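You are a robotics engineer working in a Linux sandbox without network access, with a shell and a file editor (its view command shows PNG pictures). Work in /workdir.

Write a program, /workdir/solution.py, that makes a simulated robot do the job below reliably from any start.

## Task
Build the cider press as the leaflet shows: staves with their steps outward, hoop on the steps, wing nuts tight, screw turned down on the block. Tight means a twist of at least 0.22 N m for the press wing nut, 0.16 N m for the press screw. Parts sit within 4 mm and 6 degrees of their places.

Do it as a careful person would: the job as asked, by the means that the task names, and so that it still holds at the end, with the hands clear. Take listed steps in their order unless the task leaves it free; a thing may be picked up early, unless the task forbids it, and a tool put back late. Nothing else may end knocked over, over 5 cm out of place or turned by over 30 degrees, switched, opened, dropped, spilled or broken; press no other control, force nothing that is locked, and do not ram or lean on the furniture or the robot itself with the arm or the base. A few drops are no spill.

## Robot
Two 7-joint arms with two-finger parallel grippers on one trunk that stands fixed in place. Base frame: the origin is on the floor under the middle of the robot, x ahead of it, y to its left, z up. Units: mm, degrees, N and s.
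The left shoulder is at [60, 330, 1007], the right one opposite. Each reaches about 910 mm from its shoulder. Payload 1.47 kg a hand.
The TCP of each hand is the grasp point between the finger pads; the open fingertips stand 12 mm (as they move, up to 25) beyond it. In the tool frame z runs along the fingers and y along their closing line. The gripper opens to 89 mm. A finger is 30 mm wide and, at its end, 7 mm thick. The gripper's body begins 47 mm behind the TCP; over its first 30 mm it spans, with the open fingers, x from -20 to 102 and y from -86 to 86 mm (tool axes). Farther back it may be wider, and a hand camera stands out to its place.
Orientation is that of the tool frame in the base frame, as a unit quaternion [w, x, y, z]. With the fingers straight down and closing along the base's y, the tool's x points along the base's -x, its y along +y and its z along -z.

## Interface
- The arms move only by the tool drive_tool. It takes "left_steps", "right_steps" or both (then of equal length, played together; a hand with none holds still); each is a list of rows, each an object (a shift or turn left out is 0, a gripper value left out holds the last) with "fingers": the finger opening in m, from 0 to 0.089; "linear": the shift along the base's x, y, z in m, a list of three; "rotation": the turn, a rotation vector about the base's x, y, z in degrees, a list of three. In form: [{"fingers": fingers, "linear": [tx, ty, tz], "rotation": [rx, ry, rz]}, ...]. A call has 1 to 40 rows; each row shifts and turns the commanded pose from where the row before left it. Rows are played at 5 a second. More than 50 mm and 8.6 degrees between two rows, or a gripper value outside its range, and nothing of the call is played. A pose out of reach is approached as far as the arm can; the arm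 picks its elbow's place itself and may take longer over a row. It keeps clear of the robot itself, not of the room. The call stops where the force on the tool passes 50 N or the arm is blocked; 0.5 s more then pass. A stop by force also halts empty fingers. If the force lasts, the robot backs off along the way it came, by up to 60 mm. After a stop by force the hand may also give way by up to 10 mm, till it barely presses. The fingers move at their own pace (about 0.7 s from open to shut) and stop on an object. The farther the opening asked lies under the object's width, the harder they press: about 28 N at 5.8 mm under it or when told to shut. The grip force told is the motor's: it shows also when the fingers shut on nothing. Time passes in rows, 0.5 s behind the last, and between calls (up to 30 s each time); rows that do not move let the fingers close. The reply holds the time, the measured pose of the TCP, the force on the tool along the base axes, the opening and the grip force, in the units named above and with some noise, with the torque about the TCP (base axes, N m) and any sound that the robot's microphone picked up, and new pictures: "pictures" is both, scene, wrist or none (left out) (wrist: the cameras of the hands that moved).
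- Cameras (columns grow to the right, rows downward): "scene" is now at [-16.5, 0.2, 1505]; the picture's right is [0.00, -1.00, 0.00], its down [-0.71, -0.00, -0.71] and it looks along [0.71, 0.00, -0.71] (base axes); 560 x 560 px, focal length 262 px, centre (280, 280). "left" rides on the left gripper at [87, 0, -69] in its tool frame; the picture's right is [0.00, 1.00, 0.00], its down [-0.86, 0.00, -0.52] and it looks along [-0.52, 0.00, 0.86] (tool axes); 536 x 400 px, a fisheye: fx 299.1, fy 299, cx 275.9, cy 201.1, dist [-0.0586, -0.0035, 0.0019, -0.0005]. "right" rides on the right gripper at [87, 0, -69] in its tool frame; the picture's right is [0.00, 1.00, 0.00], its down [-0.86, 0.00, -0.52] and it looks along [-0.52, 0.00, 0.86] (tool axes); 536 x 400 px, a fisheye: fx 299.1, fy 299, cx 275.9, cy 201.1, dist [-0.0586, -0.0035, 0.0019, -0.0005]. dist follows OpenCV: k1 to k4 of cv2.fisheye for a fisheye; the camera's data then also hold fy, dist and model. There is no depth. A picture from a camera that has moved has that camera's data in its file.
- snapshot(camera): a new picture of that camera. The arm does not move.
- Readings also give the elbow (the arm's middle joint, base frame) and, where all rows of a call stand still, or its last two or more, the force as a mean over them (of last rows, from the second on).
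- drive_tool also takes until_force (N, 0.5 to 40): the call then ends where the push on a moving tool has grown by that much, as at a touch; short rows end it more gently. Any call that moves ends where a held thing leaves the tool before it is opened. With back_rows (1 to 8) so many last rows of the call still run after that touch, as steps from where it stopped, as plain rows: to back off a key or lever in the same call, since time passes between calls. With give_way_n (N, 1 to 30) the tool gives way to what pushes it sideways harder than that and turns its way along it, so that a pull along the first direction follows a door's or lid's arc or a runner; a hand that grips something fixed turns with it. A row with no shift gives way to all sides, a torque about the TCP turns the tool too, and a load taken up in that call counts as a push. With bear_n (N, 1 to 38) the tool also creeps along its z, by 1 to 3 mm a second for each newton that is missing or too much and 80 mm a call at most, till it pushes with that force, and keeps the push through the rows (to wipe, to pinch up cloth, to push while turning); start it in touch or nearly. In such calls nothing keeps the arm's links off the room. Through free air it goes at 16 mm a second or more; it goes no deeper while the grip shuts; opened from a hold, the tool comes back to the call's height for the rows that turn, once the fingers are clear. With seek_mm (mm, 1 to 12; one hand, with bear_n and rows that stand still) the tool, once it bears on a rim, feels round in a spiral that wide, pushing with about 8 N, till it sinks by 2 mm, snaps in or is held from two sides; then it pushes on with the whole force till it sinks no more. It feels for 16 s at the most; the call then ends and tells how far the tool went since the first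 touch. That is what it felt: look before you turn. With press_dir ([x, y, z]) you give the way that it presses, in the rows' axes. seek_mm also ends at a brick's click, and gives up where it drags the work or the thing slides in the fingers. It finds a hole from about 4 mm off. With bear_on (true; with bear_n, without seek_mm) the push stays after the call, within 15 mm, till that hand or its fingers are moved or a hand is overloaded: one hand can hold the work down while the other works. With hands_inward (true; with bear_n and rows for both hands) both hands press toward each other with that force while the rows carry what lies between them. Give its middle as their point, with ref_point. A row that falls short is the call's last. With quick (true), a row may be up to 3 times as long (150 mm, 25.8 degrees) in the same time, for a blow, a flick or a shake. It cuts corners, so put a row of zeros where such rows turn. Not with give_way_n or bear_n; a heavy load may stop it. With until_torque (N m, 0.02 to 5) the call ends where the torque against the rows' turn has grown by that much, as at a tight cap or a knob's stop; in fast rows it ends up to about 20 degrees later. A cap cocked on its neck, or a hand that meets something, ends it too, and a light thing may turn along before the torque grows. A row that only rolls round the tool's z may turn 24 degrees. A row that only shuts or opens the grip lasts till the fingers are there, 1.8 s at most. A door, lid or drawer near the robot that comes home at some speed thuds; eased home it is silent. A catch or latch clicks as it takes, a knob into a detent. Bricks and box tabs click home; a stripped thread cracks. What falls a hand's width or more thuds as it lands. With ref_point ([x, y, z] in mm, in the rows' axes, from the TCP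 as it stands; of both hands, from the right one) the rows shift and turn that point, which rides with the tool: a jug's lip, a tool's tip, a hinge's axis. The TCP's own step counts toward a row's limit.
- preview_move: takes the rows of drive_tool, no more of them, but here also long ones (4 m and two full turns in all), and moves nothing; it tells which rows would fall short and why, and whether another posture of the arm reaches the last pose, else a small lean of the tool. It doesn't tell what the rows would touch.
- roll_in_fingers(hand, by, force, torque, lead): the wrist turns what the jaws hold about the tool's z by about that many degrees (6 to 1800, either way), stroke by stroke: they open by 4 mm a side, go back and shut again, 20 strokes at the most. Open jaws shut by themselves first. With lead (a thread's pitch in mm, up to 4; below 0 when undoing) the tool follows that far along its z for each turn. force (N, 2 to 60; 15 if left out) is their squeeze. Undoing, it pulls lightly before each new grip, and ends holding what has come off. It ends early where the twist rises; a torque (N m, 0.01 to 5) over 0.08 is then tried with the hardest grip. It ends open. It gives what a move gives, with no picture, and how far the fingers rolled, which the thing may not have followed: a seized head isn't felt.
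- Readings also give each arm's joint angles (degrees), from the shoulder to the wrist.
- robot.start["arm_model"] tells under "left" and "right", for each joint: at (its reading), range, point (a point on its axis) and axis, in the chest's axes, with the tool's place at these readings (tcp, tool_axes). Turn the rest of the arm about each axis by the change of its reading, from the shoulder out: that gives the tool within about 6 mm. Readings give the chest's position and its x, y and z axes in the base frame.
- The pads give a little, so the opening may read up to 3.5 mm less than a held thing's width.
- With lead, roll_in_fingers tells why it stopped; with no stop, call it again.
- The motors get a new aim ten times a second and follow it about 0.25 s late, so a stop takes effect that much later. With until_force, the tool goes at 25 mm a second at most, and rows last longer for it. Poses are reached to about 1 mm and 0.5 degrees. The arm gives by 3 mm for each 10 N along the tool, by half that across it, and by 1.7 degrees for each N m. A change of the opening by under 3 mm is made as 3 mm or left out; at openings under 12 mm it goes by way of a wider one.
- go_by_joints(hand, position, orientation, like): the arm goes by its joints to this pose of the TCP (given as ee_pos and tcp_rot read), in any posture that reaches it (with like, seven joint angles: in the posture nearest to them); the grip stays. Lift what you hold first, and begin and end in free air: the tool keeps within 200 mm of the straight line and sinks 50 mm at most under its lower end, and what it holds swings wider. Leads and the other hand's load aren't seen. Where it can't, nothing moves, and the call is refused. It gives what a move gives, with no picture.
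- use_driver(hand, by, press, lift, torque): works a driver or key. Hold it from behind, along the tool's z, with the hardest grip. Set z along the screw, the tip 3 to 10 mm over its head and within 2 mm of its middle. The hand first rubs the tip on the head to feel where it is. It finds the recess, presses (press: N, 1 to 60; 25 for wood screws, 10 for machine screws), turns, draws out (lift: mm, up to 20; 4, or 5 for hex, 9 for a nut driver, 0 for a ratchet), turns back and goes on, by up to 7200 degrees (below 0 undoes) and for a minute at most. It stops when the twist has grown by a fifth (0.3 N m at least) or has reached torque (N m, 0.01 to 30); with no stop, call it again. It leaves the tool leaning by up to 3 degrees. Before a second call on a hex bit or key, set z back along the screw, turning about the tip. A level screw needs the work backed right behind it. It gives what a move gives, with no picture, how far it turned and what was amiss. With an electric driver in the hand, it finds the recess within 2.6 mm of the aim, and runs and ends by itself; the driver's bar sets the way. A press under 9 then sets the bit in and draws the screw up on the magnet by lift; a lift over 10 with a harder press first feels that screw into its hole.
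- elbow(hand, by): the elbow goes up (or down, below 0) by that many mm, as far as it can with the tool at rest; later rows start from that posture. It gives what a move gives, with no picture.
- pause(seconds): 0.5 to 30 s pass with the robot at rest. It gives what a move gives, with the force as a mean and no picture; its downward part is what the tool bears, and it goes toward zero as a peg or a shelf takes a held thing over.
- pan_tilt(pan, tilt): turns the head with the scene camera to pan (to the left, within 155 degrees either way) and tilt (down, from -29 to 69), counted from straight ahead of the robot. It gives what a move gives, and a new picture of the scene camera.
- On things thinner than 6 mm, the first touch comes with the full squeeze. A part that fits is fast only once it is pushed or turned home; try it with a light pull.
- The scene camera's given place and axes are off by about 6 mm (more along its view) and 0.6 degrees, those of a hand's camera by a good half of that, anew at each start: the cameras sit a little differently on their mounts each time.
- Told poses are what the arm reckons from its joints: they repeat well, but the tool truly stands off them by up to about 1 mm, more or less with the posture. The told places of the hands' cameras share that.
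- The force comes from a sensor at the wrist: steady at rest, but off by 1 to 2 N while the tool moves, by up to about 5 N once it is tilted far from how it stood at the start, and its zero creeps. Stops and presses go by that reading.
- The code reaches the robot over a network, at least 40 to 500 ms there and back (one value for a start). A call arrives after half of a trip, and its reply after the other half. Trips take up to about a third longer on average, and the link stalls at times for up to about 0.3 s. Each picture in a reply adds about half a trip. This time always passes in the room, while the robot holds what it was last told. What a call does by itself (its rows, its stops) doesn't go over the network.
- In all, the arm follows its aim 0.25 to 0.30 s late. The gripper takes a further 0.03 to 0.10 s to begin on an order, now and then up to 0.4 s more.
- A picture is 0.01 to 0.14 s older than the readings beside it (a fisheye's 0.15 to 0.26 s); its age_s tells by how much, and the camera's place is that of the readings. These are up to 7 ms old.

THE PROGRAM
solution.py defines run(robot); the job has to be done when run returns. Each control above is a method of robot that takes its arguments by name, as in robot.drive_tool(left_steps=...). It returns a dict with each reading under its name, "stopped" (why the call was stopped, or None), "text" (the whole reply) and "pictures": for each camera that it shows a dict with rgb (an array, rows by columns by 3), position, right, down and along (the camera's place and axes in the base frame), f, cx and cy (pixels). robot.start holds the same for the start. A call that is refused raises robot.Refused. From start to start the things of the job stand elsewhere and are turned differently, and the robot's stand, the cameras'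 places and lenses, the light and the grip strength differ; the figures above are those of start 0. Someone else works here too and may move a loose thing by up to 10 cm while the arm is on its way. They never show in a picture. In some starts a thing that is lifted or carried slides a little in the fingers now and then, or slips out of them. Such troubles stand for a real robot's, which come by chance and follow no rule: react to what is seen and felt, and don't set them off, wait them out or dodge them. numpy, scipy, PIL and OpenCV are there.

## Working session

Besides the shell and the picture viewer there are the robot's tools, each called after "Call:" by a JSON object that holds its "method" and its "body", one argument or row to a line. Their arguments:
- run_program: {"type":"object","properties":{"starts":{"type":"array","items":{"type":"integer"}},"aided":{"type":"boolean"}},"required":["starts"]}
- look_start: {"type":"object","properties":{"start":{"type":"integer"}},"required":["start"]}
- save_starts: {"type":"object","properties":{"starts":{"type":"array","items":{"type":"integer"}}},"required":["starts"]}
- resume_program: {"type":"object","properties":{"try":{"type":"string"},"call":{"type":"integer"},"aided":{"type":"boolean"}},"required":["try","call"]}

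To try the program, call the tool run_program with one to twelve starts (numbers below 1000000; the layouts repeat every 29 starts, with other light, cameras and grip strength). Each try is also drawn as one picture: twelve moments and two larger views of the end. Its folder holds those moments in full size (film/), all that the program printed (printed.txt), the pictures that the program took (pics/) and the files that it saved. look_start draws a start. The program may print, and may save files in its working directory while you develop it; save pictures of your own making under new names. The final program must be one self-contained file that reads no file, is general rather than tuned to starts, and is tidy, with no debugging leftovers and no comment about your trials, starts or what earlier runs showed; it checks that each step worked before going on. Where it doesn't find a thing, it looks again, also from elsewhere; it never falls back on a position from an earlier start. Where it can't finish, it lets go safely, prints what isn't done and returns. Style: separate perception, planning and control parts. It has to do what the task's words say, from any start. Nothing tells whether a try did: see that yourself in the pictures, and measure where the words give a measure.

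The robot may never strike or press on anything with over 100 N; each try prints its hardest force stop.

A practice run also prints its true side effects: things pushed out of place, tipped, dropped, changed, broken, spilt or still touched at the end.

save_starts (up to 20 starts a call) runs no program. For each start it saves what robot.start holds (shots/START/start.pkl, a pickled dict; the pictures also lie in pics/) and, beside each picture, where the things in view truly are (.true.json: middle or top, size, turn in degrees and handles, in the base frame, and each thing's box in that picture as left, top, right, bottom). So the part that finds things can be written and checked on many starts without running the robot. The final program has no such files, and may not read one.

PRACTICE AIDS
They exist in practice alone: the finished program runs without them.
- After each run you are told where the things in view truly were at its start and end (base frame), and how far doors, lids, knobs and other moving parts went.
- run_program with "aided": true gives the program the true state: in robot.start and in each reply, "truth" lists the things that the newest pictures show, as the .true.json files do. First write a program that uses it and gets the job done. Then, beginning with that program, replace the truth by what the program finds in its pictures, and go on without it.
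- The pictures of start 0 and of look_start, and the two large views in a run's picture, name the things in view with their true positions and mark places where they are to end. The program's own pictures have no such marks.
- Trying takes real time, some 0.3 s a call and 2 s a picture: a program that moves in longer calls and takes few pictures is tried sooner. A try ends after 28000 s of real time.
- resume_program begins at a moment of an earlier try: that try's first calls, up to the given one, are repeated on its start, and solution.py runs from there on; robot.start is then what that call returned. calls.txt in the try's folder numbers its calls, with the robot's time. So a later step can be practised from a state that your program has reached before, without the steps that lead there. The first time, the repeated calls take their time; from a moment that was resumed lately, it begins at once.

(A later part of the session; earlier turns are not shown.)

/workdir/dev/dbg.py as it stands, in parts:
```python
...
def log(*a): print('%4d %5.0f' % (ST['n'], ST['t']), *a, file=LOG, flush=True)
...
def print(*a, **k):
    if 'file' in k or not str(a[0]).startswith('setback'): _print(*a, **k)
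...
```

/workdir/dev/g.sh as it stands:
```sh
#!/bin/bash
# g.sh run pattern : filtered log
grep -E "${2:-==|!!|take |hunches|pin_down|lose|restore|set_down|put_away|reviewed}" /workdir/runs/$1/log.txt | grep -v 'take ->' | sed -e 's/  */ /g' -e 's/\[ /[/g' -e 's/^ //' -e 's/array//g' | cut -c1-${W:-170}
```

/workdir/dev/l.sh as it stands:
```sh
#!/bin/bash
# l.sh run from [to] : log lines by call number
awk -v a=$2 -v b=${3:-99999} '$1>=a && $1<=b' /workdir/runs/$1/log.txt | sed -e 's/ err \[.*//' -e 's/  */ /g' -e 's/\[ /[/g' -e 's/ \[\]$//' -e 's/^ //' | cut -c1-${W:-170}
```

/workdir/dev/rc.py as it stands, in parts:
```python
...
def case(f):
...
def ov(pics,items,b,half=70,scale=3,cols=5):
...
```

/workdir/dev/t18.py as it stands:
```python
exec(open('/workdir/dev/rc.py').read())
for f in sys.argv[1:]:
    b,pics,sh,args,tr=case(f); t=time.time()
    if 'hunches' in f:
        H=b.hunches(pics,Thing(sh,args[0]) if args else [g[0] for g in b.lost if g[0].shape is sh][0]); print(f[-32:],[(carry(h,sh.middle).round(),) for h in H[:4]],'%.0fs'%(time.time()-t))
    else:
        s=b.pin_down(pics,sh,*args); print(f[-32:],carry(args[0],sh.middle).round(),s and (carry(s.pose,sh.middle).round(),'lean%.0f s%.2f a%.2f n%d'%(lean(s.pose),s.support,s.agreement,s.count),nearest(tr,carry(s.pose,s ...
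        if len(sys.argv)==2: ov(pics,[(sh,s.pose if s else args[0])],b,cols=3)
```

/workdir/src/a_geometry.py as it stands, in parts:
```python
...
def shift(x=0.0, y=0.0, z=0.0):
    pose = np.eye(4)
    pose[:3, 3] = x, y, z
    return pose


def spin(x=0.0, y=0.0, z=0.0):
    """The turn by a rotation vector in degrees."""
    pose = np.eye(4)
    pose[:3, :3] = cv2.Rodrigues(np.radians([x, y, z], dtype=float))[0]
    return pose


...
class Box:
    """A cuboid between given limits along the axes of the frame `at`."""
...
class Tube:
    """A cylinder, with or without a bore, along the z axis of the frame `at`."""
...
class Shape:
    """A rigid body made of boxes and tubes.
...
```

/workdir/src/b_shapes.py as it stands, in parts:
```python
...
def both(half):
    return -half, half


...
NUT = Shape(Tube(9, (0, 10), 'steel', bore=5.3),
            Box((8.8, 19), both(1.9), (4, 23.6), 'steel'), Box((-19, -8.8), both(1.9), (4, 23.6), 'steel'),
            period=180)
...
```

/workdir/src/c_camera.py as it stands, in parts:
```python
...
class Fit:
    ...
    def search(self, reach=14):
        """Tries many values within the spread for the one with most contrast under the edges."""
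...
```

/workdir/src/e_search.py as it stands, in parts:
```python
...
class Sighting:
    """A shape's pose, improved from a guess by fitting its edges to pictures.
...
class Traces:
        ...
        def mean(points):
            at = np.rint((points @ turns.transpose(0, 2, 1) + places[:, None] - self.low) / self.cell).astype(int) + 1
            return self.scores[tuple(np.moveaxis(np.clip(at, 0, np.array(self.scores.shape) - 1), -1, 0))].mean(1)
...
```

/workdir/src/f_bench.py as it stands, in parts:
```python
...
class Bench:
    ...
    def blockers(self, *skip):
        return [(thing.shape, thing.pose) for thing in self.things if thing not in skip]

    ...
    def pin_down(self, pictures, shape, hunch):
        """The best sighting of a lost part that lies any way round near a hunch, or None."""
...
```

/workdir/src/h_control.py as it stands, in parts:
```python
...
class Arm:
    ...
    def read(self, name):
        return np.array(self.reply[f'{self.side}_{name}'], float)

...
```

```bash
cd /workdir && W=190 dev/g.sh 022_start4 '==|!!|take |hunches|pin_down|lose|restore|set_down|put_away|carry' | awk '$1>741' | head -30; dev/l.sh 022_start4 743 760 | cut -c1-150; echo; W=190 dev/g.sh 022_start3 '==|!!|take |hunches|pin_down|lose|restore|put_away|carry' | awk '($1>75 && $1<150) || ($1>290 && $1<380) || $1>480' | head -50
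```

```text
742 1392 == step 18 NUT real 1143
746 1399 take wing nut right [654.3 -403.5 751.9] lean0 to [744.6 -111.4 973.1] e9 h-92>15 tilt20>20 w4 drop0 st521/604 real 1147
758 1416 carry [660. -394. 777.] [690. -309. 847.] [730. -204. 937.] [757. -133. 998.] [758. -113. 1010.]
759 1421 !! set_down Dropped('the wing nut slipped out of the fingers')
759 1421 !! TROUBLE Dropped('the wing nut slipped out of the fingers')
759 1421 lose NUT [700.5 -284.5 882.4]
759 1421 == review real 1164
798 1477 hunches NUT [([645., -310., 746.]), ([482., 225., 754.]), ([483., 116., 754.]), ([480., 281., 747.])] 12s
816 1527 pin_down NUT None 9s
834 1564 pin_down NUT None 8s
852 1603 pin_down NUT None 8s
852 1603 == step 18 NUT real 1303
852 1603 !! TROUBLE Trouble('no wing nut can be brought to its place')
852 1603 == review real 1303
889 1667 hunches NUT [([645., -308., 747.]), ([480., 186., 755.]), ([482., 309., 753.]), ([491., 468., 757.])] 10s
907 1715 pin_down NUT None 9s
925 1752 pin_down NUT None 8s
940 1786 pin_down NUT None 8s
940 1786 == step 18 NUT real 1439
940 1786 !! TROUBLE Trouble('no wing nut can be brought to its place')
940 1786 == review real 1439
977 1847 hunches NUT [([645., -307., 748.]), ([478., 215., 750.]), ([479., 281., 748.])] 10s
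995 1898 pin_down NUT (([646.7, -307.4, 747.5]), 'lean117 s0.46 q0.23') 8s
995 1898 restore NUT [646.7 -307.4 747.5] lean117
995 1898 == step 18 NUT real 1518
995 1898 !! TROUBLE Trouble('no wing nut can be brought to its place')
995 1898 == review real 1518
746 1399 can_make -> True
746 1399 take wing nut right [654.3 -403.5 751.9] lean0 to [744.6 -111.4 973.1] e9 h-92>15 tilt20>20 w4 drop0 st521/604 real 1147
750 1406 see NUT 1 d [1.3 0.7 -0.2 -0. 0. -0.3] s0.69 a0.54 n140
752 1410 > r [656.4 -393.2 778.2] F [-1.2, 0.5, -0.2] M [-0.07, -0.15, 0.09] w 26.0
754 1412 > r [656.1 -393. 798.9] F [-1.0, 0.7, -0.5] M [-0.11, -0.12, 0.07] w 4.0
757 1416 see NUT 1 d [1. 0.1 0.5 -0. -0.7 -0. ] s0.43 a0.51 n67
757 1416 check_load -> held [-0.9 0. 0.6]
757 1416 take -> w 4.0 q [27. 41. -33. 96. 1. 49. 92.]
758 1416 carry [660. -394. 777.] [690. -309. 847.] [730. -204. 937.] [757. -133. 998.] [758. -113. 1010.]
759 1421 > r [696.9 -279.8 909.9] F [-1.2, 0.7, 0.3] M [-0.09, -0.16, 0.04] w 0.0 ['stopped in r): the held thing left the tool; the commanded ']
759 1421 !! set_down Dropped('the wing nut slipped out of the fingers')
759 1421 !! TROUBLE Dropped('the wing nut slipped out of the fingers')
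759 1421 lose NUT [700.5 -284.5 882.4]
759 1421 == review real 1164
760 1424 > r [696.6 -279.8 954.5] F [-1.0, 0.3, 0.0] M [-0.04, -0.12, 0.04] w 0.0

85 240 == step 1 STAVE real 311
86 240 take stave right [672.6 -400. 800.2] lean0 to [805.5 44.6 760.3] e20 h0>30 tilt40>40 w28 drop14 st391/612 real 313
98 259 carry [681. -384. 774.] [715. -310. 802.] [780. -185. 864.] [795. 31. 942.] [800. 53. 864.] [805. 45. 799.]
125 317 == step 2 STAVE real 373
129 328 take stave left [669.5 293.1 806.3] lean0 to [779.9 70.2 760.3] e20 h89>-30 tilt15>15 w8 drop4 st555/641 real 383
144 344 !! set_down NoWay('the left arm has no free way')
144 344 !! TROUBLE NoWay('the left arm has no free way')
144 344 == review real 423
144 344 put_away
299 631 carry [668. 235. 784.] [670. 200. 798.] [674. 170. 811.] [677. 155. 819.] [697. 102. 806.] [708. 74. 799.]
315 667 == step 5 STAVE real 630
319 673 take stave right [646.7 -213.6 806.2] lean0 to [684.3 44.7 760.3] e20 h85>60 tilt35>35 w8 drop0 st506/540 real 635
330 690 carry [648. -200. 785.] [661. -125. 800.] [668. -86. 808.] [674. -35. 804.] [679. 7. 801.] [684. 45. 798.]
342 716 == step 6 STAVE real 668
346 722 take stave left [576.1 242. 806.3] lean0 to [805.4 -25.4 760.3] e20 h-181>-30 tilt35>35 w28 drop14 st620/621 real 671
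358 742 carry [578. 231. 781.] [627. 187. 815.] [700. 125. 891.] [731. 69. 910.] [791. -35. 877.] [805. -25. 798.]
370 786 == step 7 STAVE real 731
374 794 take stave right [640.4 -266.6 805.9] lean0 to [779.8 -51. 760.3] e20 h-94>30 tilt17>17 w8 drop14 st543/638 real 736
509 1044 !! enter Dropped('the stave slipped out of the fingers')
509 1044 !! set_down Dropped('the stave slipped out of the fingers')
509 1044 !! TROUBLE Dropped('the stave slipped out of the fingers')
509 1044 lose STAVE [773.7 -49.9 858.1]
509 1044 == review real 933
548 1104 hunches STAVE [([884., -111., 748.]), ([880., -67., 783.]), ([846., -129., 785.]), ([977., -543., 749.])] 10s
551 1122 pin_down STAVE (([837.5, -110.9, 822.5]), 'lean145 s0.92 q0.90') 7s
551 1122 restore STAVE [837.5 -110.9 822.5] lean145
551 1122 == step 8 STAVE real 993
552 1122 take stave left [623.7 295.8 805.8] lean0 to [744.8 -60.3 760.3] e20 h-92>-0 tilt35>35 w8 drop0 st512/597 real 1008
564 1154 carry [630. 291. 787.] [707. 256. 872.] [778. 168. 932.] [777. 63. 912.] [743. -35. 826.] [745. -60. 798.]
579 1189 == step 9 STAVE real 1046
580 1189 take stave left [624.1 242.2 805.4] lean0 to [709.8 -50.9 760.3] e20 h-91>-30 tilt35>35 w8 drop0 st502/544 real 1061
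591 1216 carry [629. 236. 787.] [694. 145. 872.] [731. 91. 908.] [747. 31. 890.] [718. -32. 819.]
603 1249 == step 10 STAVE real 1103
604 1249 take stave left [594. -263.6 806. ] lean1 to [684.2 -25.3 760.3] e20 h-94>-60 tilt45>45 w8 drop0 st614/505 real 1116
615 1275 carry [600. -254. 782.] [617. -196. 787.] [640. -120. 794.] [661. -58. 800.] [672. -39. 800.]
627 1299 == step 11 STAVE real 1144
627 1299 !! TROUBLE Trouble('no stave can be brought to its place')
627 1299 == review real 1163
665 1373 lose STAVE [837.5 -110.9 822.5]
665 1373 hunches STAVE [([885., -114., 746.]), ([874., -71., 786.]), ([851., -120., 783.])] 10s
674 1408 pin_down STAVE (([882.9, -111.7, 745.7]), 'lean90 s0.86 q0.81') 6s
674 1408 restore STAVE [882.9 -111.7 745.7] lean90
674 1408 == step 11 STAVE real 1240
674 1408 !! TROUBLE Trouble('no stave can be brought to its place')
674 1408 == review real 1241
714 1483 == step 11 STAVE real 1287
714 1483 !! TROUBLE Trouble('no stave can be brought to its place')
714 1483 == review real 1288
751 1549 == step 11 STAVE real 1327
751 1549 !! TROUBLE Trouble('no stave can be brought to its place')
```

```bash
cd /workdir && dev/l.sh 022_start3 374 420 | cut -c1-135 | head -50; dev/l.sh 022_start3 420 510 | grep -v 'see ' | cut -c1-100 | awk 'NR%4==0'; dev/l.sh 022_start3 129 165 | cut -c1-135 | grep -v 'see '
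```

```text
374 794 can_make -> True
374 794 take stave right [640.4 -266.6 805.9] lean0 to [779.8 -51. 760.3] e20 h-94>30 tilt17>17 w8 drop14 st543/638 real 736
377 800 see ? 1 d [-1.9 0.6 -0.9 -0.1 0.1 -0.7] s0.62 a0.93 n437
377 800 see STAVE 1 d [0.1 -0. 0. -0.1 -0.1 -0.3] s0.75 a1.00 n81
379 804 > r [642.2 -261.3 877. ] F [0.5, 0.2, 0.1] M [-0.04, 0.05, 0.0] w 20.1
381 807 > r [641.9 -261.5 902.9] F [0.1, 0.2, -0.8] M [-0.07, 0.01, 0.01] w 8.1
384 810 see STAVE 1 d [3.3 -1.6 0.2 0.6 1.3 0.1] s0.57 a0.76 n75
384 810 check_load -> held [-4.7 1.6 0.3] est-true [-2.4 -0.2 -0.4] tilt 1.7/1
384 810 take -> w 8.1 q [-17. 36. 41. 85. -39. 79. 127.]
385 810 carry [640. -264. 784.] [683. -219. 812.] [741. -182. 842.] [791. -143. 860.] [787. -87. 831.] [780. -51. 798.]
389 829 see STAVE 1 d [0.3 -1.2 -0.2 0.4 -0.1 -0. ] s0.67 a0.59 n65
389 829 check_load -> held [-1.6 1.2 0.7] est-true [0.1 -0.6 -0.8] tilt 1.2/2
389 829 see PRESS 1 d [0.7 -0. -0. -0. 0. -0. ] s0.96 a0.58 n788
393 835 > r [775.6 -50.9 911.1] F [0.0, -0.1, -0.6] M [0.03, -0.06, 0.05] w 8.1 ['stopped in rd): the force on the tool changed by as m
395 838 > r [773.5 -52.2 905.3] F [0.4, 0.3, -1.5] M [0.07, -0.03, 0.06] w 8.1
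395 838 enter -> True h13.4
395 838 lower -> h13.4
398 843 see STAVE 1 d [0.4 0.6 -0.8 0.2 -0.4 0.4] s0.77 a0.65 n70
398 843 see STAVE 1 d [0.1 1. -0.6 -0.2 -0.1 -1. ] s0.54 a0.65 n81
398 843 see STAVE 1 d [0.6 0.7 -17.3 -0. -0.3 0.6] s0.82 a0.71 n71
398 843 set_down -> [-0.3 -0.3 -3.9 0. -0.5 0.5]
398 843 == step 7 STAVE real 773
399 843 can_make -> True
399 843 take stave right [597.5 -210.1 806.1] lean0 to [779.8 -51. 760.3] e20 h-96>30 tilt17>17 w8 drop14 st522/638 real 803
403 864 see ? 1 d [0. -0.2 0.1 -0.1 0.1 0.4] s0.89 a0.93 n383
403 864 see STAVE 1 d [0.3 -0.1 -0. 0. -0.1 0.8] s0.79 a0.97 n82
405 868 > r [601.8 -206.2 878.6] F [0.1, -0.1, 0.1] M [-0.01, -0.02, 0.02] w 20.1
407 871 > r [602.3 -206.1 904.8] F [0.3, 0.9, -0.6] M [-0.17, 0.02, 0.0] w 8.1
410 874 see STAVE 1 d [2.6 -2.2 1.7 0.9 1.8 0.3] s0.51 a0.66 n68
410 874 check_load -> held [-2.1 2.2 -1.5] est-true [-1.4 -0.1 6.2] tilt 2.3/1
410 874 take -> w 8.1 q [-14. 31. 43. 91. -36. 78. 132.]
411 874 carry [601. -208. 784.] [671. -117. 840.] [723. -79. 862.] [759. -74. 834.] [789. -68. 802.] [780. -51. 798.]
416 898 see STAVE 1 d [-1.9 0.4 -1.4 -0.1 -0.2 0.1] s0.13 a0.40 n28
416 898 check_load -> held [0.5 0. 0.1] est-true [-1.1 8.3 9.5] tilt 2.2/9
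416 898 see PRESS 1 d [0.8 0.3 0.1 -0. 0. -0. ] s0.92 a0.59 n772
420 904 > r [776.3 -50. 923.6] F [1.4, -2.2, -0.4] M [-0.24, -0.2, 0.05] w 8.4 ['stopped in r): the force on the tool changed by as muc
426 914 > r [774.4 -49.7 922.8] F [1.8, -2.7, -0.4] M [-0.12, -0.15, 0.07] w 8.7 ['stopped in r): th
434 926 > r [773.4 -50.9 923.3] F [0.9, -1.6, 0.5] M [-0.2, -0.13, 0.03] w 8.4 ['stopped in r): the 
444 939 > r [776.7 -51.9 924.5] F [0.8, -1.8, -0.1] M [-0.14, -0.12, 0.05] w 8.4 ['stopped in r): th
452 953 > r [774.5 -51.1 923.8] F [1.1, -1.1, -0.1] M [-0.17, -0.12, 0.03] w 8.4 ['stopped in r): th
460 965 > r [773.4 -52.9 923.9] F [0.8, -1.0, 0.2] M [-0.05, -0.05, 0.07] w 8.4 ['stopped in r): the
468 978 > r [778.2 -49.5 923.9] F [0.9, -1.4, -0.1] M [-0.12, -0.07, 0.05] w 8.4 ['stopped in r): th
476 991 > r [774.5 -51.9 924.1] F [0.2, -1.5, -0.3] M [-0.03, -0.18, 0.05] w 8.4 ['stopped in r): th
484 1003 > r [772.7 -53.6 924.4] F [0.1, -1.1, 0.1] M [-0.05, -0.16, 0.04] w 8.4 ['stopped in r): th
492 1016 > r [779.1 -48.4 924.3] F [1.3, -1.9, -0.7] M [-0.09, -0.09, 0.06] w 8.4 ['stopped in r): t
500 1029 > r [778.3 -49.4 924.5] F [1.0, -0.7, 0.4] M [-0.18, -0.05, 0.03] w 8.4 ['stopped in r): th
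508 1042 > r [777.6 -52.9 927.3] F [1.2, -1.5, -0.2] M [-0.15, -0.08, 0.05] w 6.3 ['stopped in r): t
509 1044 !! TROUBLE Dropped('the stave slipped out of the fingers')
129 328 can_make -> True
129 328 take stave left [669.5 293.1 806.3] lean0 to [779.9 70.2 760.3] e20 h89>-30 tilt15>15 w8 drop4 st555/641 real 383
135 338 > l [672.3 288.9 875.3] F [0.3, 0.1, -0.1] M [0.02, 0.06, 0.0] w 20.4
137 341 > l [672.3 289.3 901.4] F [0.4, 0.0, -0.5] M [0.03, 0.08, 0.0] w 8.1
140 344 check_load -> held [-5. -2.2 -3.4] est-true [-0.5 0.4 -2.8] tilt 2.9/0
140 344 take -> w 8.1 q [29. 35. -27. 82. 0. 67. 95.]
141 344 > preview_move ['left hand would fall short: row 6 (row 6: the arm is stretched; short by 10.0 mm and 2.0 degrees; no clear pos
142 344 > preview_move ['left hand would fall short: row 6 (row 6: the arm is stretched; short by 7.0 mm and 0.0 degrees; no clear post
143 344 > preview_move ['left hand would fall short: row 5 (row 5: the arm is stretched; short by 8.0 mm and 0.0 degrees; no clear post
144 344 > preview_move ['left hand would fall short: row 6 (row 6: the arm is stretched; short by 12.0 mm and 3.0 degrees; no clear pos
144 344 !! set_down NoWay('the left arm has no free way')
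144 344 !! TROUBLE NoWay('the left arm has no free way')
144 344 == review real 423
144 344 put_away
145 363 > l [672. 288.6 931.6] F [0.2, 0.2, -0.5] M [0.01, 0.05, -0.01] w 8.1
148 367 check_load -> held [-5. -2.2 -3.4] est-true [0.4 0.2 -2.8] tilt 2.9/1
149 367 can_make -> True
150 367 can_make -> True
151 367 carry [671. 294. 808.] [678. 286. 805.] [691. 286. 801.] [702. 286. 794.] [727. 284. 772.] [745. 280. 758.]
155 381 check_load -> held [-0.7 0.5 -2.4] est-true [0.5 0.9 -3.1] tilt 2.3/3
159 387 > l [741.2 280.5 869.7] F [0.2, 0.1, 0.1] M [-0.02, -0.02, -0.02] w 8.1 ['stopped in r: the force on the tool changed by as muc
159 387 lower -> h-2.9
162 391 set_down -> [1. -0.5 -0.1 -0. 0. 1.4]
```

```bash
cd /workdir && cat > dev/t20.py <<'EOF'
import re,sys,glob
for f in sorted(glob.glob(f'/workdir/runs/{sys.argv[1]}*/log.txt')):
    rows=[];cur=None;last=None
    for l in open(f):
        l=re.sub(r' +',' ',l).replace('[ ','[')
        if ' take ' in l and '->' not in l and '!!' not in l:
            cur=dict(k=l.split()[3],w=re.search(r' w(\d+)',l)[1],held=[],n=0,res=''); rows.append(cur); last=None
        elif cur is None: continue
        elif ' see ' in l and last is None: last=re.search(r's[\d.]+ a[\d.]+ n\d+',l)[0]
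        elif ' > ' in l:
            last=None
            if len(cur['held'])>1 and not cur['res']: cur['n']+=1
        elif 'check_load' in l and '!!' not in l: cur['held'].append((re.search(r'held (\[.*?\])',l)[1],(last or '').split()[0::2],re.findall(r'est-true (\[.*?\])',l))); last=None
        elif 'enter -> True' in l: cur['res']='ok'
    print(f[-18:-8],[(r['k'][0]+r['w'],r['n']) for r in rows].__repr__().replace("'",'').replace(', ',' ').replace('(','').replace(') ',', '))
    for r in rows:
        if r['n']>int(sys.argv[2]): print('   ',r['k'],r['w'],r['n'],r['held'][1:2])
EOF
python3 dev/t20.py 022 2; grep -n "def check_load" -A22 src_v4/*.py | cut -d- -f3- | head -40
```

```text
022_start0 [s28 1, s28 1, s8 1, s8 1, s8 1, s8 1, s28 1, s8 2, s8 8, s8 1, s8 1, s8 5, h5 1, b36 1, c36 1, c26 0, c26 0, c26 0, c26 0)]
    stave 8 8 [('[0.7 0. 0.3]', ['s0.38', 'n55'], ['[-2.2 -0.6 0.4]'])]
    stave 8 5 [('[1.1 -0.1 -0.3]', ['s0.62', 'n62'], ['[-1.1 -1.6 -1.9]'])]
022_start1 [s28 1, s28 6, s8 1, s8 2, s8 1, s8 1, s28 1, s8 1, s8 1, s8 1, s8 1, s8 1, h5 1, b36 1, c36 1, c26 1, c26 1, w4 2, w4 2, s22 1)]
    stave 28 6 [('[0.3 -0.7 -1.1]', ['s0.84', 'n115'], ['[-0.3 -0.1 -0.7]'])]
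022_start2 [s28 1, s28 1, s8 3, s8 1, s8 10, s8 1, s28 3, s8 2, s8 1, s8 2, s8 20, s8 1, h5 1, b36 1, c36 3, c26 2, c26 0, c26 1, w4 13, w4 2, w37 0)]
    stave 8 3 [('[0.8 0.2 -0.1]', ['s0.72', 'n50'], ['[-0.2 0.1 -1.1]'])]
    stave 8 10 [('[2.5 -0.3 1.4]', ['s0.67', 'n40'], ['[-3.4 -1.8 -1.6]'])]
    stave 28 3 [('[2.3 0.5 1. ]', ['s0.87', 'n108'], ['[-0.9 0.5 -0.1]'])]
    stave 8 20 [('[1.3 0. 0.3]', ['s0.56', 'n22'], ['[-1.3 0.3 14.1]'])]
    crossbeam 36 3 [('[2. 0. -2.8]', ['s0.89', 'n592'], ['[-0.5 -1.2 -1.3]'])]
    wing 4 13 [('[-1.6 0.2 -1.6]', ['s0.56', 'n70'], [])]
022_start3 [s28 1, s8 1, s28 9, s8 1, s8 1, s8 11, s8 3, s8 1, s28 1, s8 2, s8 44, s8 2, s8 1, s8 1)]
    stave 28 9 [('[1.2 -0.4 3.5]', ['s0.67', 'n110'], ['[-0.8 -1.4 1.3]'])]
    stave 8 11 [('[3.4 0. 2.1]', ['s0.67', 'n39'], ['[-3.5 -0.3 2. ]'])]
    stave 8 3 [('[-1. 0.2 -0.3]', ['s0.54', 'n52'], ['[0.4 0.4 -0.4]'])]
    stave 8 44 [('[0.5 0. 0.1]', ['s0.13', 'n28'], ['[-1.1 8.3 9.5]'])]
022_start4 [s28 2, s28 1, s8 2, s8 1, s8 1, s8 8, s28 1, s8 1, s8 2, s8 29, s8 1, s8 1, h5 1, b36 1, c36 1, c26 1, c26 1, w4 3, w4 0)]
    stave 8 8 [('[2.7 0.2 1.3]', ['s0.73', 'n46'], ['[-1.7 -2.2 -1.2]'])]
    stave 8 29 [('[4.8 0.4 2.6]', ['s0.66', 'n16'], ['[-2.9 0.6 -1.4]'])]
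    wing 4 3 [('[-0.9 -0.3 -1.2]', ['s0.60', 'n54'], [])]
022_start5 [s28 1, s28 1, s8 1, s8 10, s8 1, s8 1, s28 1, s8 1, s8 2, s8 1, s8 1, s8 1, h5 1, b36 1, c36 1, c26 1, c26 1, w4 1, w4 1, w4 2, s22 1)]
    stave 8 10 [('[2.4 -0.1 -0. ]', ['s0.72', 'n22'], ['[-2. -0.5 -1.8]'])]
src_v4/i_job.py:124:    def check_load(self, arm):
        """Updates how the load sits in the fingers; gives the picture from where the hand then stands.

        Two pictures from a little apart tell the load's edges from those behind it.
        """
        first, body = arm.look(), arm.body()
        steps = [carry(spin(z=heading(arm.pose)), [x, y, 3]) for x in (-9, 9) for y in (-4, 4)]
        arm.slide(max((moved(arm.pose, step) for step in steps),
                      key=lambda pose: self.bench.room(body, pose, [arm.load], 8) - strain(arm.side, pose)), 6)
        picture = arm.look()
        guess, steady = picture.tool @ arm.held, picture.steadied(first)
        seen = self.see(steady, [arm.load], guess, (AS_TAKEN,), picture.tool)
        self.see(steady, [arm.load], guess, (IN_HAND,), picture.tool)
        self.see(steady, [arm.load], guess, (SLID,), picture.tool)
        if seen and seen.support > 0.55:
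            arm.held = inverse(picture.tool) @ seen.pose
        arm.load.pose = picture.tool @ arm.held
        return picture

    def offset(self, picture):
        """How far the press seems shifted from this posture of the arm, whose reckoning is not exact."""
        press = self.bench.press
        seen = Sighting([picture], PRESS, press.pose, (0.8, 0.8, 0.4, 0.02, 0.02, 0.02), self.bench.blockers(press))
```

```bash
cd /workdir && for s in 0 1 2 4 5; do awk '/take basket|take hoop/{p=1} /== step 13/{p=0} p' runs/022_start$s/log.txt | grep -E 'take hoop|see HOOP|set_down' | sed -e 's/  */ /g' -e 's/\[ /[/g' | cut -c1-140 | awk '!s[$1]++ || /set_down/' ; done; for k in BLOCK BEAM SCREW; do for s in 1 5; do grep -B1 -h check_load runs/022_start$s/log.txt | grep $k | sed -e 's/  */ /g' -e 's/\[ /[/g' | cut -c1-90; done; done; grep -h -B9 -A1 'check_load' runs/022_start1/log.txt | grep SCREW | sed -e 's/  */ /g' | head -5
```

```text
 410 829 take hoop left [779.9 311.1 751. ] lean0 to [744.2 10.4 856. ] e24 h-41>-40 tilt40>40 w5 drop18 st482/519 real 743
 414 855 see HOOP 1 d [0.5 1. 0.4 0. 0.1 0.2] s0.66 a0.86 n710
 421 865 see HOOP 1 d [-2. -0.5 -4.9 1.4 0.1 0.7] s0.73 a0.72 n741
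 426 878 see HOOP 1 d [-1.8 -0.5 -5.2 1.5 0.1 0.7] s0.75 a0.73 n745
 433 890 see HOOP 1 d [-0.9 -0.7 0.7 -0.4 0.6 3.1] s0.75 a0.67 n498
 433 890 set_down -> [-0.9 -0.7 0.7 -0.4 0.6 3.1]
 405 816 take hoop left [792.4 287.5 751.3] lean0 to [744.6 9.7 856.3] e24 h38>40 tilt40>40 w5 drop18 st496/563 real 712
 409 822 see HOOP 1 d [0.4 -0.1 0.5 0. 0. -0.1] s0.81 a0.82 n721
 416 831 see HOOP 1 d [-2.8 0.4 -5. -1.6 0. -0.4] s0.87 a0.71 n669
 421 847 see HOOP 1 d [-2.6 0.6 -5.2 -1.9 -0. -0.6] s0.86 a0.74 n665
 428 858 see HOOP 1 d [-0.7 2. 0. 0.2 -0. -1.3] s0.76 a0.78 n545
 428 858 set_down -> [-0.7 2. 0. 0.2 -0. -1.3]
 499 946 take hoop left [759.7 316.4 750.9] lean0 to [744.5 9.8 855.9] e24 h37>40 tilt40>40 w5 drop18 st461/563 real 793
 503 951 see HOOP 1 d [0.1 0.4 0.4 -0. 0. 0. ] s0.84 a0.87 n689
 510 961 see HOOP 1 d [-2.8 0.5 -5.1 -1.6 0. -0.7] s0.85 a0.75 n694
 515 973 see HOOP 1 d [0.7 1.4 -2.4 -0.5 -4.2 -1.1] s0.54 a0.70 n701
 522 985 see HOOP 1 d [-0.5 2.1 0.5 0.2 -0. -1.1] s0.76 a0.68 n535
 522 985 set_down -> [-0.5 2.1 0.7 0.1 0.4 -3.5]
 481 912 take hoop left [794.2 297.3 751.1] lean0 to [744.4 10.6 856.1] e24 h-40>-40 tilt40>40 w5 drop18 st495/519 real 806
 485 939 see HOOP 1 d [-1.2 -0.2 -1.1 -0. 0.2 0.2] s0.81 a0.84 n687
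 492 949 see HOOP 1 d [-2.7 -0.3 -4.3 1.3 0.1 0.3] s0.81 a0.71 n746
 497 960 see HOOP 1 d [-2.4 -0.5 -4.6 2.1 0. -0.4] s0.83 a0.80 n745
 504 971 see HOOP 1 d [-0.2 -0.9 -0.1 -0.2 0.3 2.5] s0.90 a0.67 n429
 504 971 set_down -> [-0.2 -0.9 -0.1 -0.2 0.3 2.5]
 434 1050 take hoop left [853. 332.6 751.3] lean0 to [744.9 9.8 856.3] e24 h-50>-70 tilt40>40 w5 drop18 st565/525 real 783
 438 1059 see HOOP 1 d [-0.2 0.9 0.4 -0. 0.1 0.2] s0.81 a0.81 n660
 445 1072 see HOOP 1 d [-2.4 -0.5 -4.7 1.5 -0. 0.7] s0.81 a0.64 n709
 450 1088 see HOOP 1 d [-4.7 -0.5 -0.3 0.2 0.1 0.7] s0.90 a0.71 n684
 457 1102 see HOOP 1 d [-1.6 -0.3 0.3 -0.2 0.5 0.4] s0.86 a0.61 n490
 457 1102 set_down -> [-1.6 -0.3 0.4 -0.3 0.5 0.4]
 443 881 see BLOCK 1 d [4.9 -0.3 -8.6 0.1 0.2 0.1] s0.73 a0.90 n345
 448 900 see BLOCK 1 d [5.3 -0.2 -9.1 0.1 0.2 0.1] s0.68 a0.89 n344
 472 1131 see BLOCK 1 d [4.9 -0.1 -8.7 -0. 0.2 0. ] s0.79 a0.93 n356
 477 1154 see BLOCK 1 d [4.9 0. -9. -0. 0.1 0. ] s0.78 a0.91 n359
 471 945 see BEAM 1 d [-0.3 0.1 0.8 0.1 0.3 0.1] s0.84 a0.62 n687
 476 966 see BEAM 1 d [0. 0. 0.7 0. 0.2 0. ] s0.84 a0.63 n687
 500 1208 see BEAM 1 d [-0.3 -0. -0.3 -0.2 -0.1 0.1] s0.86 a0.66 n642
 505 1226 see BEAM 1 d [-0.2 -0.1 -0.1 -0.2 -0.1 0. ] s0.87 a0.63 n627
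 825 1513 see SCREW 1 d [6.2 -0.1 -8.1 -0.1 0.8 0.1] s0.72 a0.93 n148
 830 1532 see SCREW 1 d [7. 0.3 -8.5 -0.2 1. -0.1] s0.67 a0.93 n149
 877 2002 see SCREW 1 d [-0.2 -0.1 -0.4 0. -0.1 -0. ] s0.85 a0.93 n147
 882 2028 see SCREW 1 d [8.8 0.1 -7.7 0. 1.2 -0.3] s0.79 a0.91 n151
 825 1513 see SCREW 1 d [ 0.5 -0.1 0.2 -0.1 0.6 0.2] s0.73 a0.93 n149
 825 1513 see SCREW 1 d [ 0.6 -0.1 0.2 -0.1 0.7 0.2] s0.75 a0.93 n147
 825 1513 see SCREW 1 d [ 5. -0.2 -6.5 -0.1 0.8 0.2] s0.73 a0.93 n149
 825 1513 see SCREW 1 d [ 8.2 -0.4 -13.6 0. 0.1 0.2] s0.73 a0.93 n144
 825 1513 see SCREW 1 d [ 3. 1.8 -0.5 -0.4 0.6 -0.2] s0.33 a0.91 n128
```

```bash
cd /workdir && ls runs/022_start4/r*pin_down*.pkl; python3 dev/t18.py runs/022_start4/r0816_pin_down_NUT*.pkl; sed -i 's/ov(pics,\[(sh,s.pose if s else args\[0\])\],b,cols=3)/ov(pics,[(sh,s.pose if s else args[0])],b,half=min(70,sh.size*1.6),scale=3 if sh.size>40 else 4,cols=3 if sh.size>40 else 5)/' dev/t18.py; python3 dev/t18.py runs/022_start4/r0995_pin_down_NUT*.pkl
```

```text
runs/022_start4/r0816_pin_down_NUT_2.pkl
runs/022_start4/r0834_pin_down_NUT_3.pkl
runs/022_start4/r0852_pin_down_NUT_4.pkl
runs/022_start4/r0907_pin_down_NUT_6.pkl
runs/022_start4/r0925_pin_down_NUT_7.pkl
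runs/022_start4/r0940_pin_down_NUT_8.pkl
runs/022_start4/r0995_pin_down_NUT_10.pkl
_start4/r0816_pin_down_NUT_2.pkl [ 645. -310.  746.] None 9s
start4/r0995_pin_down_NUT_10.pkl [ 645. -307.  748.] (array([ 647., -307.,  748.]), 'lean117 s0.46 a0.50 n754', (array([-0.3,  0.6,  0.5]), 117)) 9s
```

View /workdir/v/a.png

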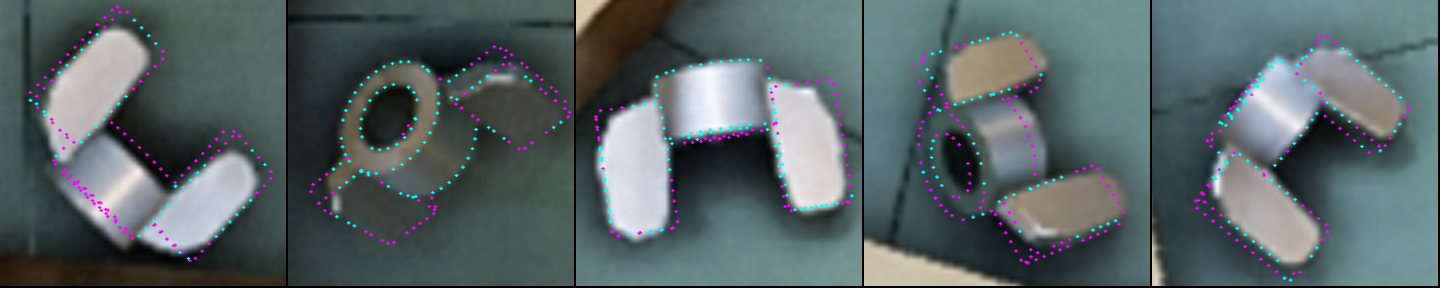

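```bash
cd /workdir && cat > dev/t21.py <<'EOF'
exec(open('/workdir/dev/rc.py').read())
from scipy.optimize import minimize
C=[]
for f in ('022_start4/r0995_pin_down_NUT_10','022_start4/r0816_pin_down_NUT_2','021_start1/r0542_pin_down_NUT_63'):
    b,pics,sh,args,tr=case(f'/workdir/runs/{f}.pkl'); C.append([b,pics,None if 'r0816' in f else b.pin_down(pics,sh,*args).pose])
C[1][2]=C[0][2]
def make(x0,x1,z0,z1,zc,t,h,R):
    a=np.degrees(np.arctan2(z0-zc,x1-x0)); L=np.hypot(z0-zc,x1-x0)
    W=[p for turn in (0,180) for p in (Box((x0,x1),both(t),(z0,z1),'steel',spin(z=turn)),Box((0,L),both(t),(0,5),'steel',spin(z=turn)@shift(x0,0,zc)@spin(y=-a)))]
    return Shape(Tube(R,(0,h),'steel',bore=5.3),*W,period=180)
def sc(S):
    r=[Sighting(p,S,P,(.5,.5,.5,2,2,2),b.blockers()) for b,p,P in C]; return np.mean([s.support for s in r]),r
print(sc(NUT)[0],[(round(s.support,2),round(s.agreement,2)) for s in sc(NUT)[1]])
v=np.array([9.3,18.7,11,23,3,1.9,10,9]); best=sc(make(*v))[0]; print(best)
for st in (1,.5):
  for k in range(8):
    for sg in (1,-1):
        while True:
            w=v.copy(); w[k]+=sg*st*(1.5 if k in(2,4) else .6); s=sc(make(*w))[0]
            if s<=best+.002: break
            v,best=w,s
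print(v,best); S=make(*v); r=sc(S)[1]; print([(round(s.support,2),round(s.agreement,2)) for s in r])
ov(C[0][1],[(S,r[0].pose)],C[0][0],half=36,scale=4)
EOF
python3 dev/t21.py
```

```text
0.5215631 [(np.float32(0.45), np.float64(0.51)), (np.float32(0.42), np.float64(0.4)), (np.float32(0.7), np.float64(0.49))]
0.53572845
[ 9.3 18.7  8.  23.   3.   1.9 10.   9. ] 0.56478995
[(np.float32(0.5), np.float64(0.54)), (np.float32(0.48), np.float64(0.42)), (np.float32(0.71), np.float64(0.46))]
```

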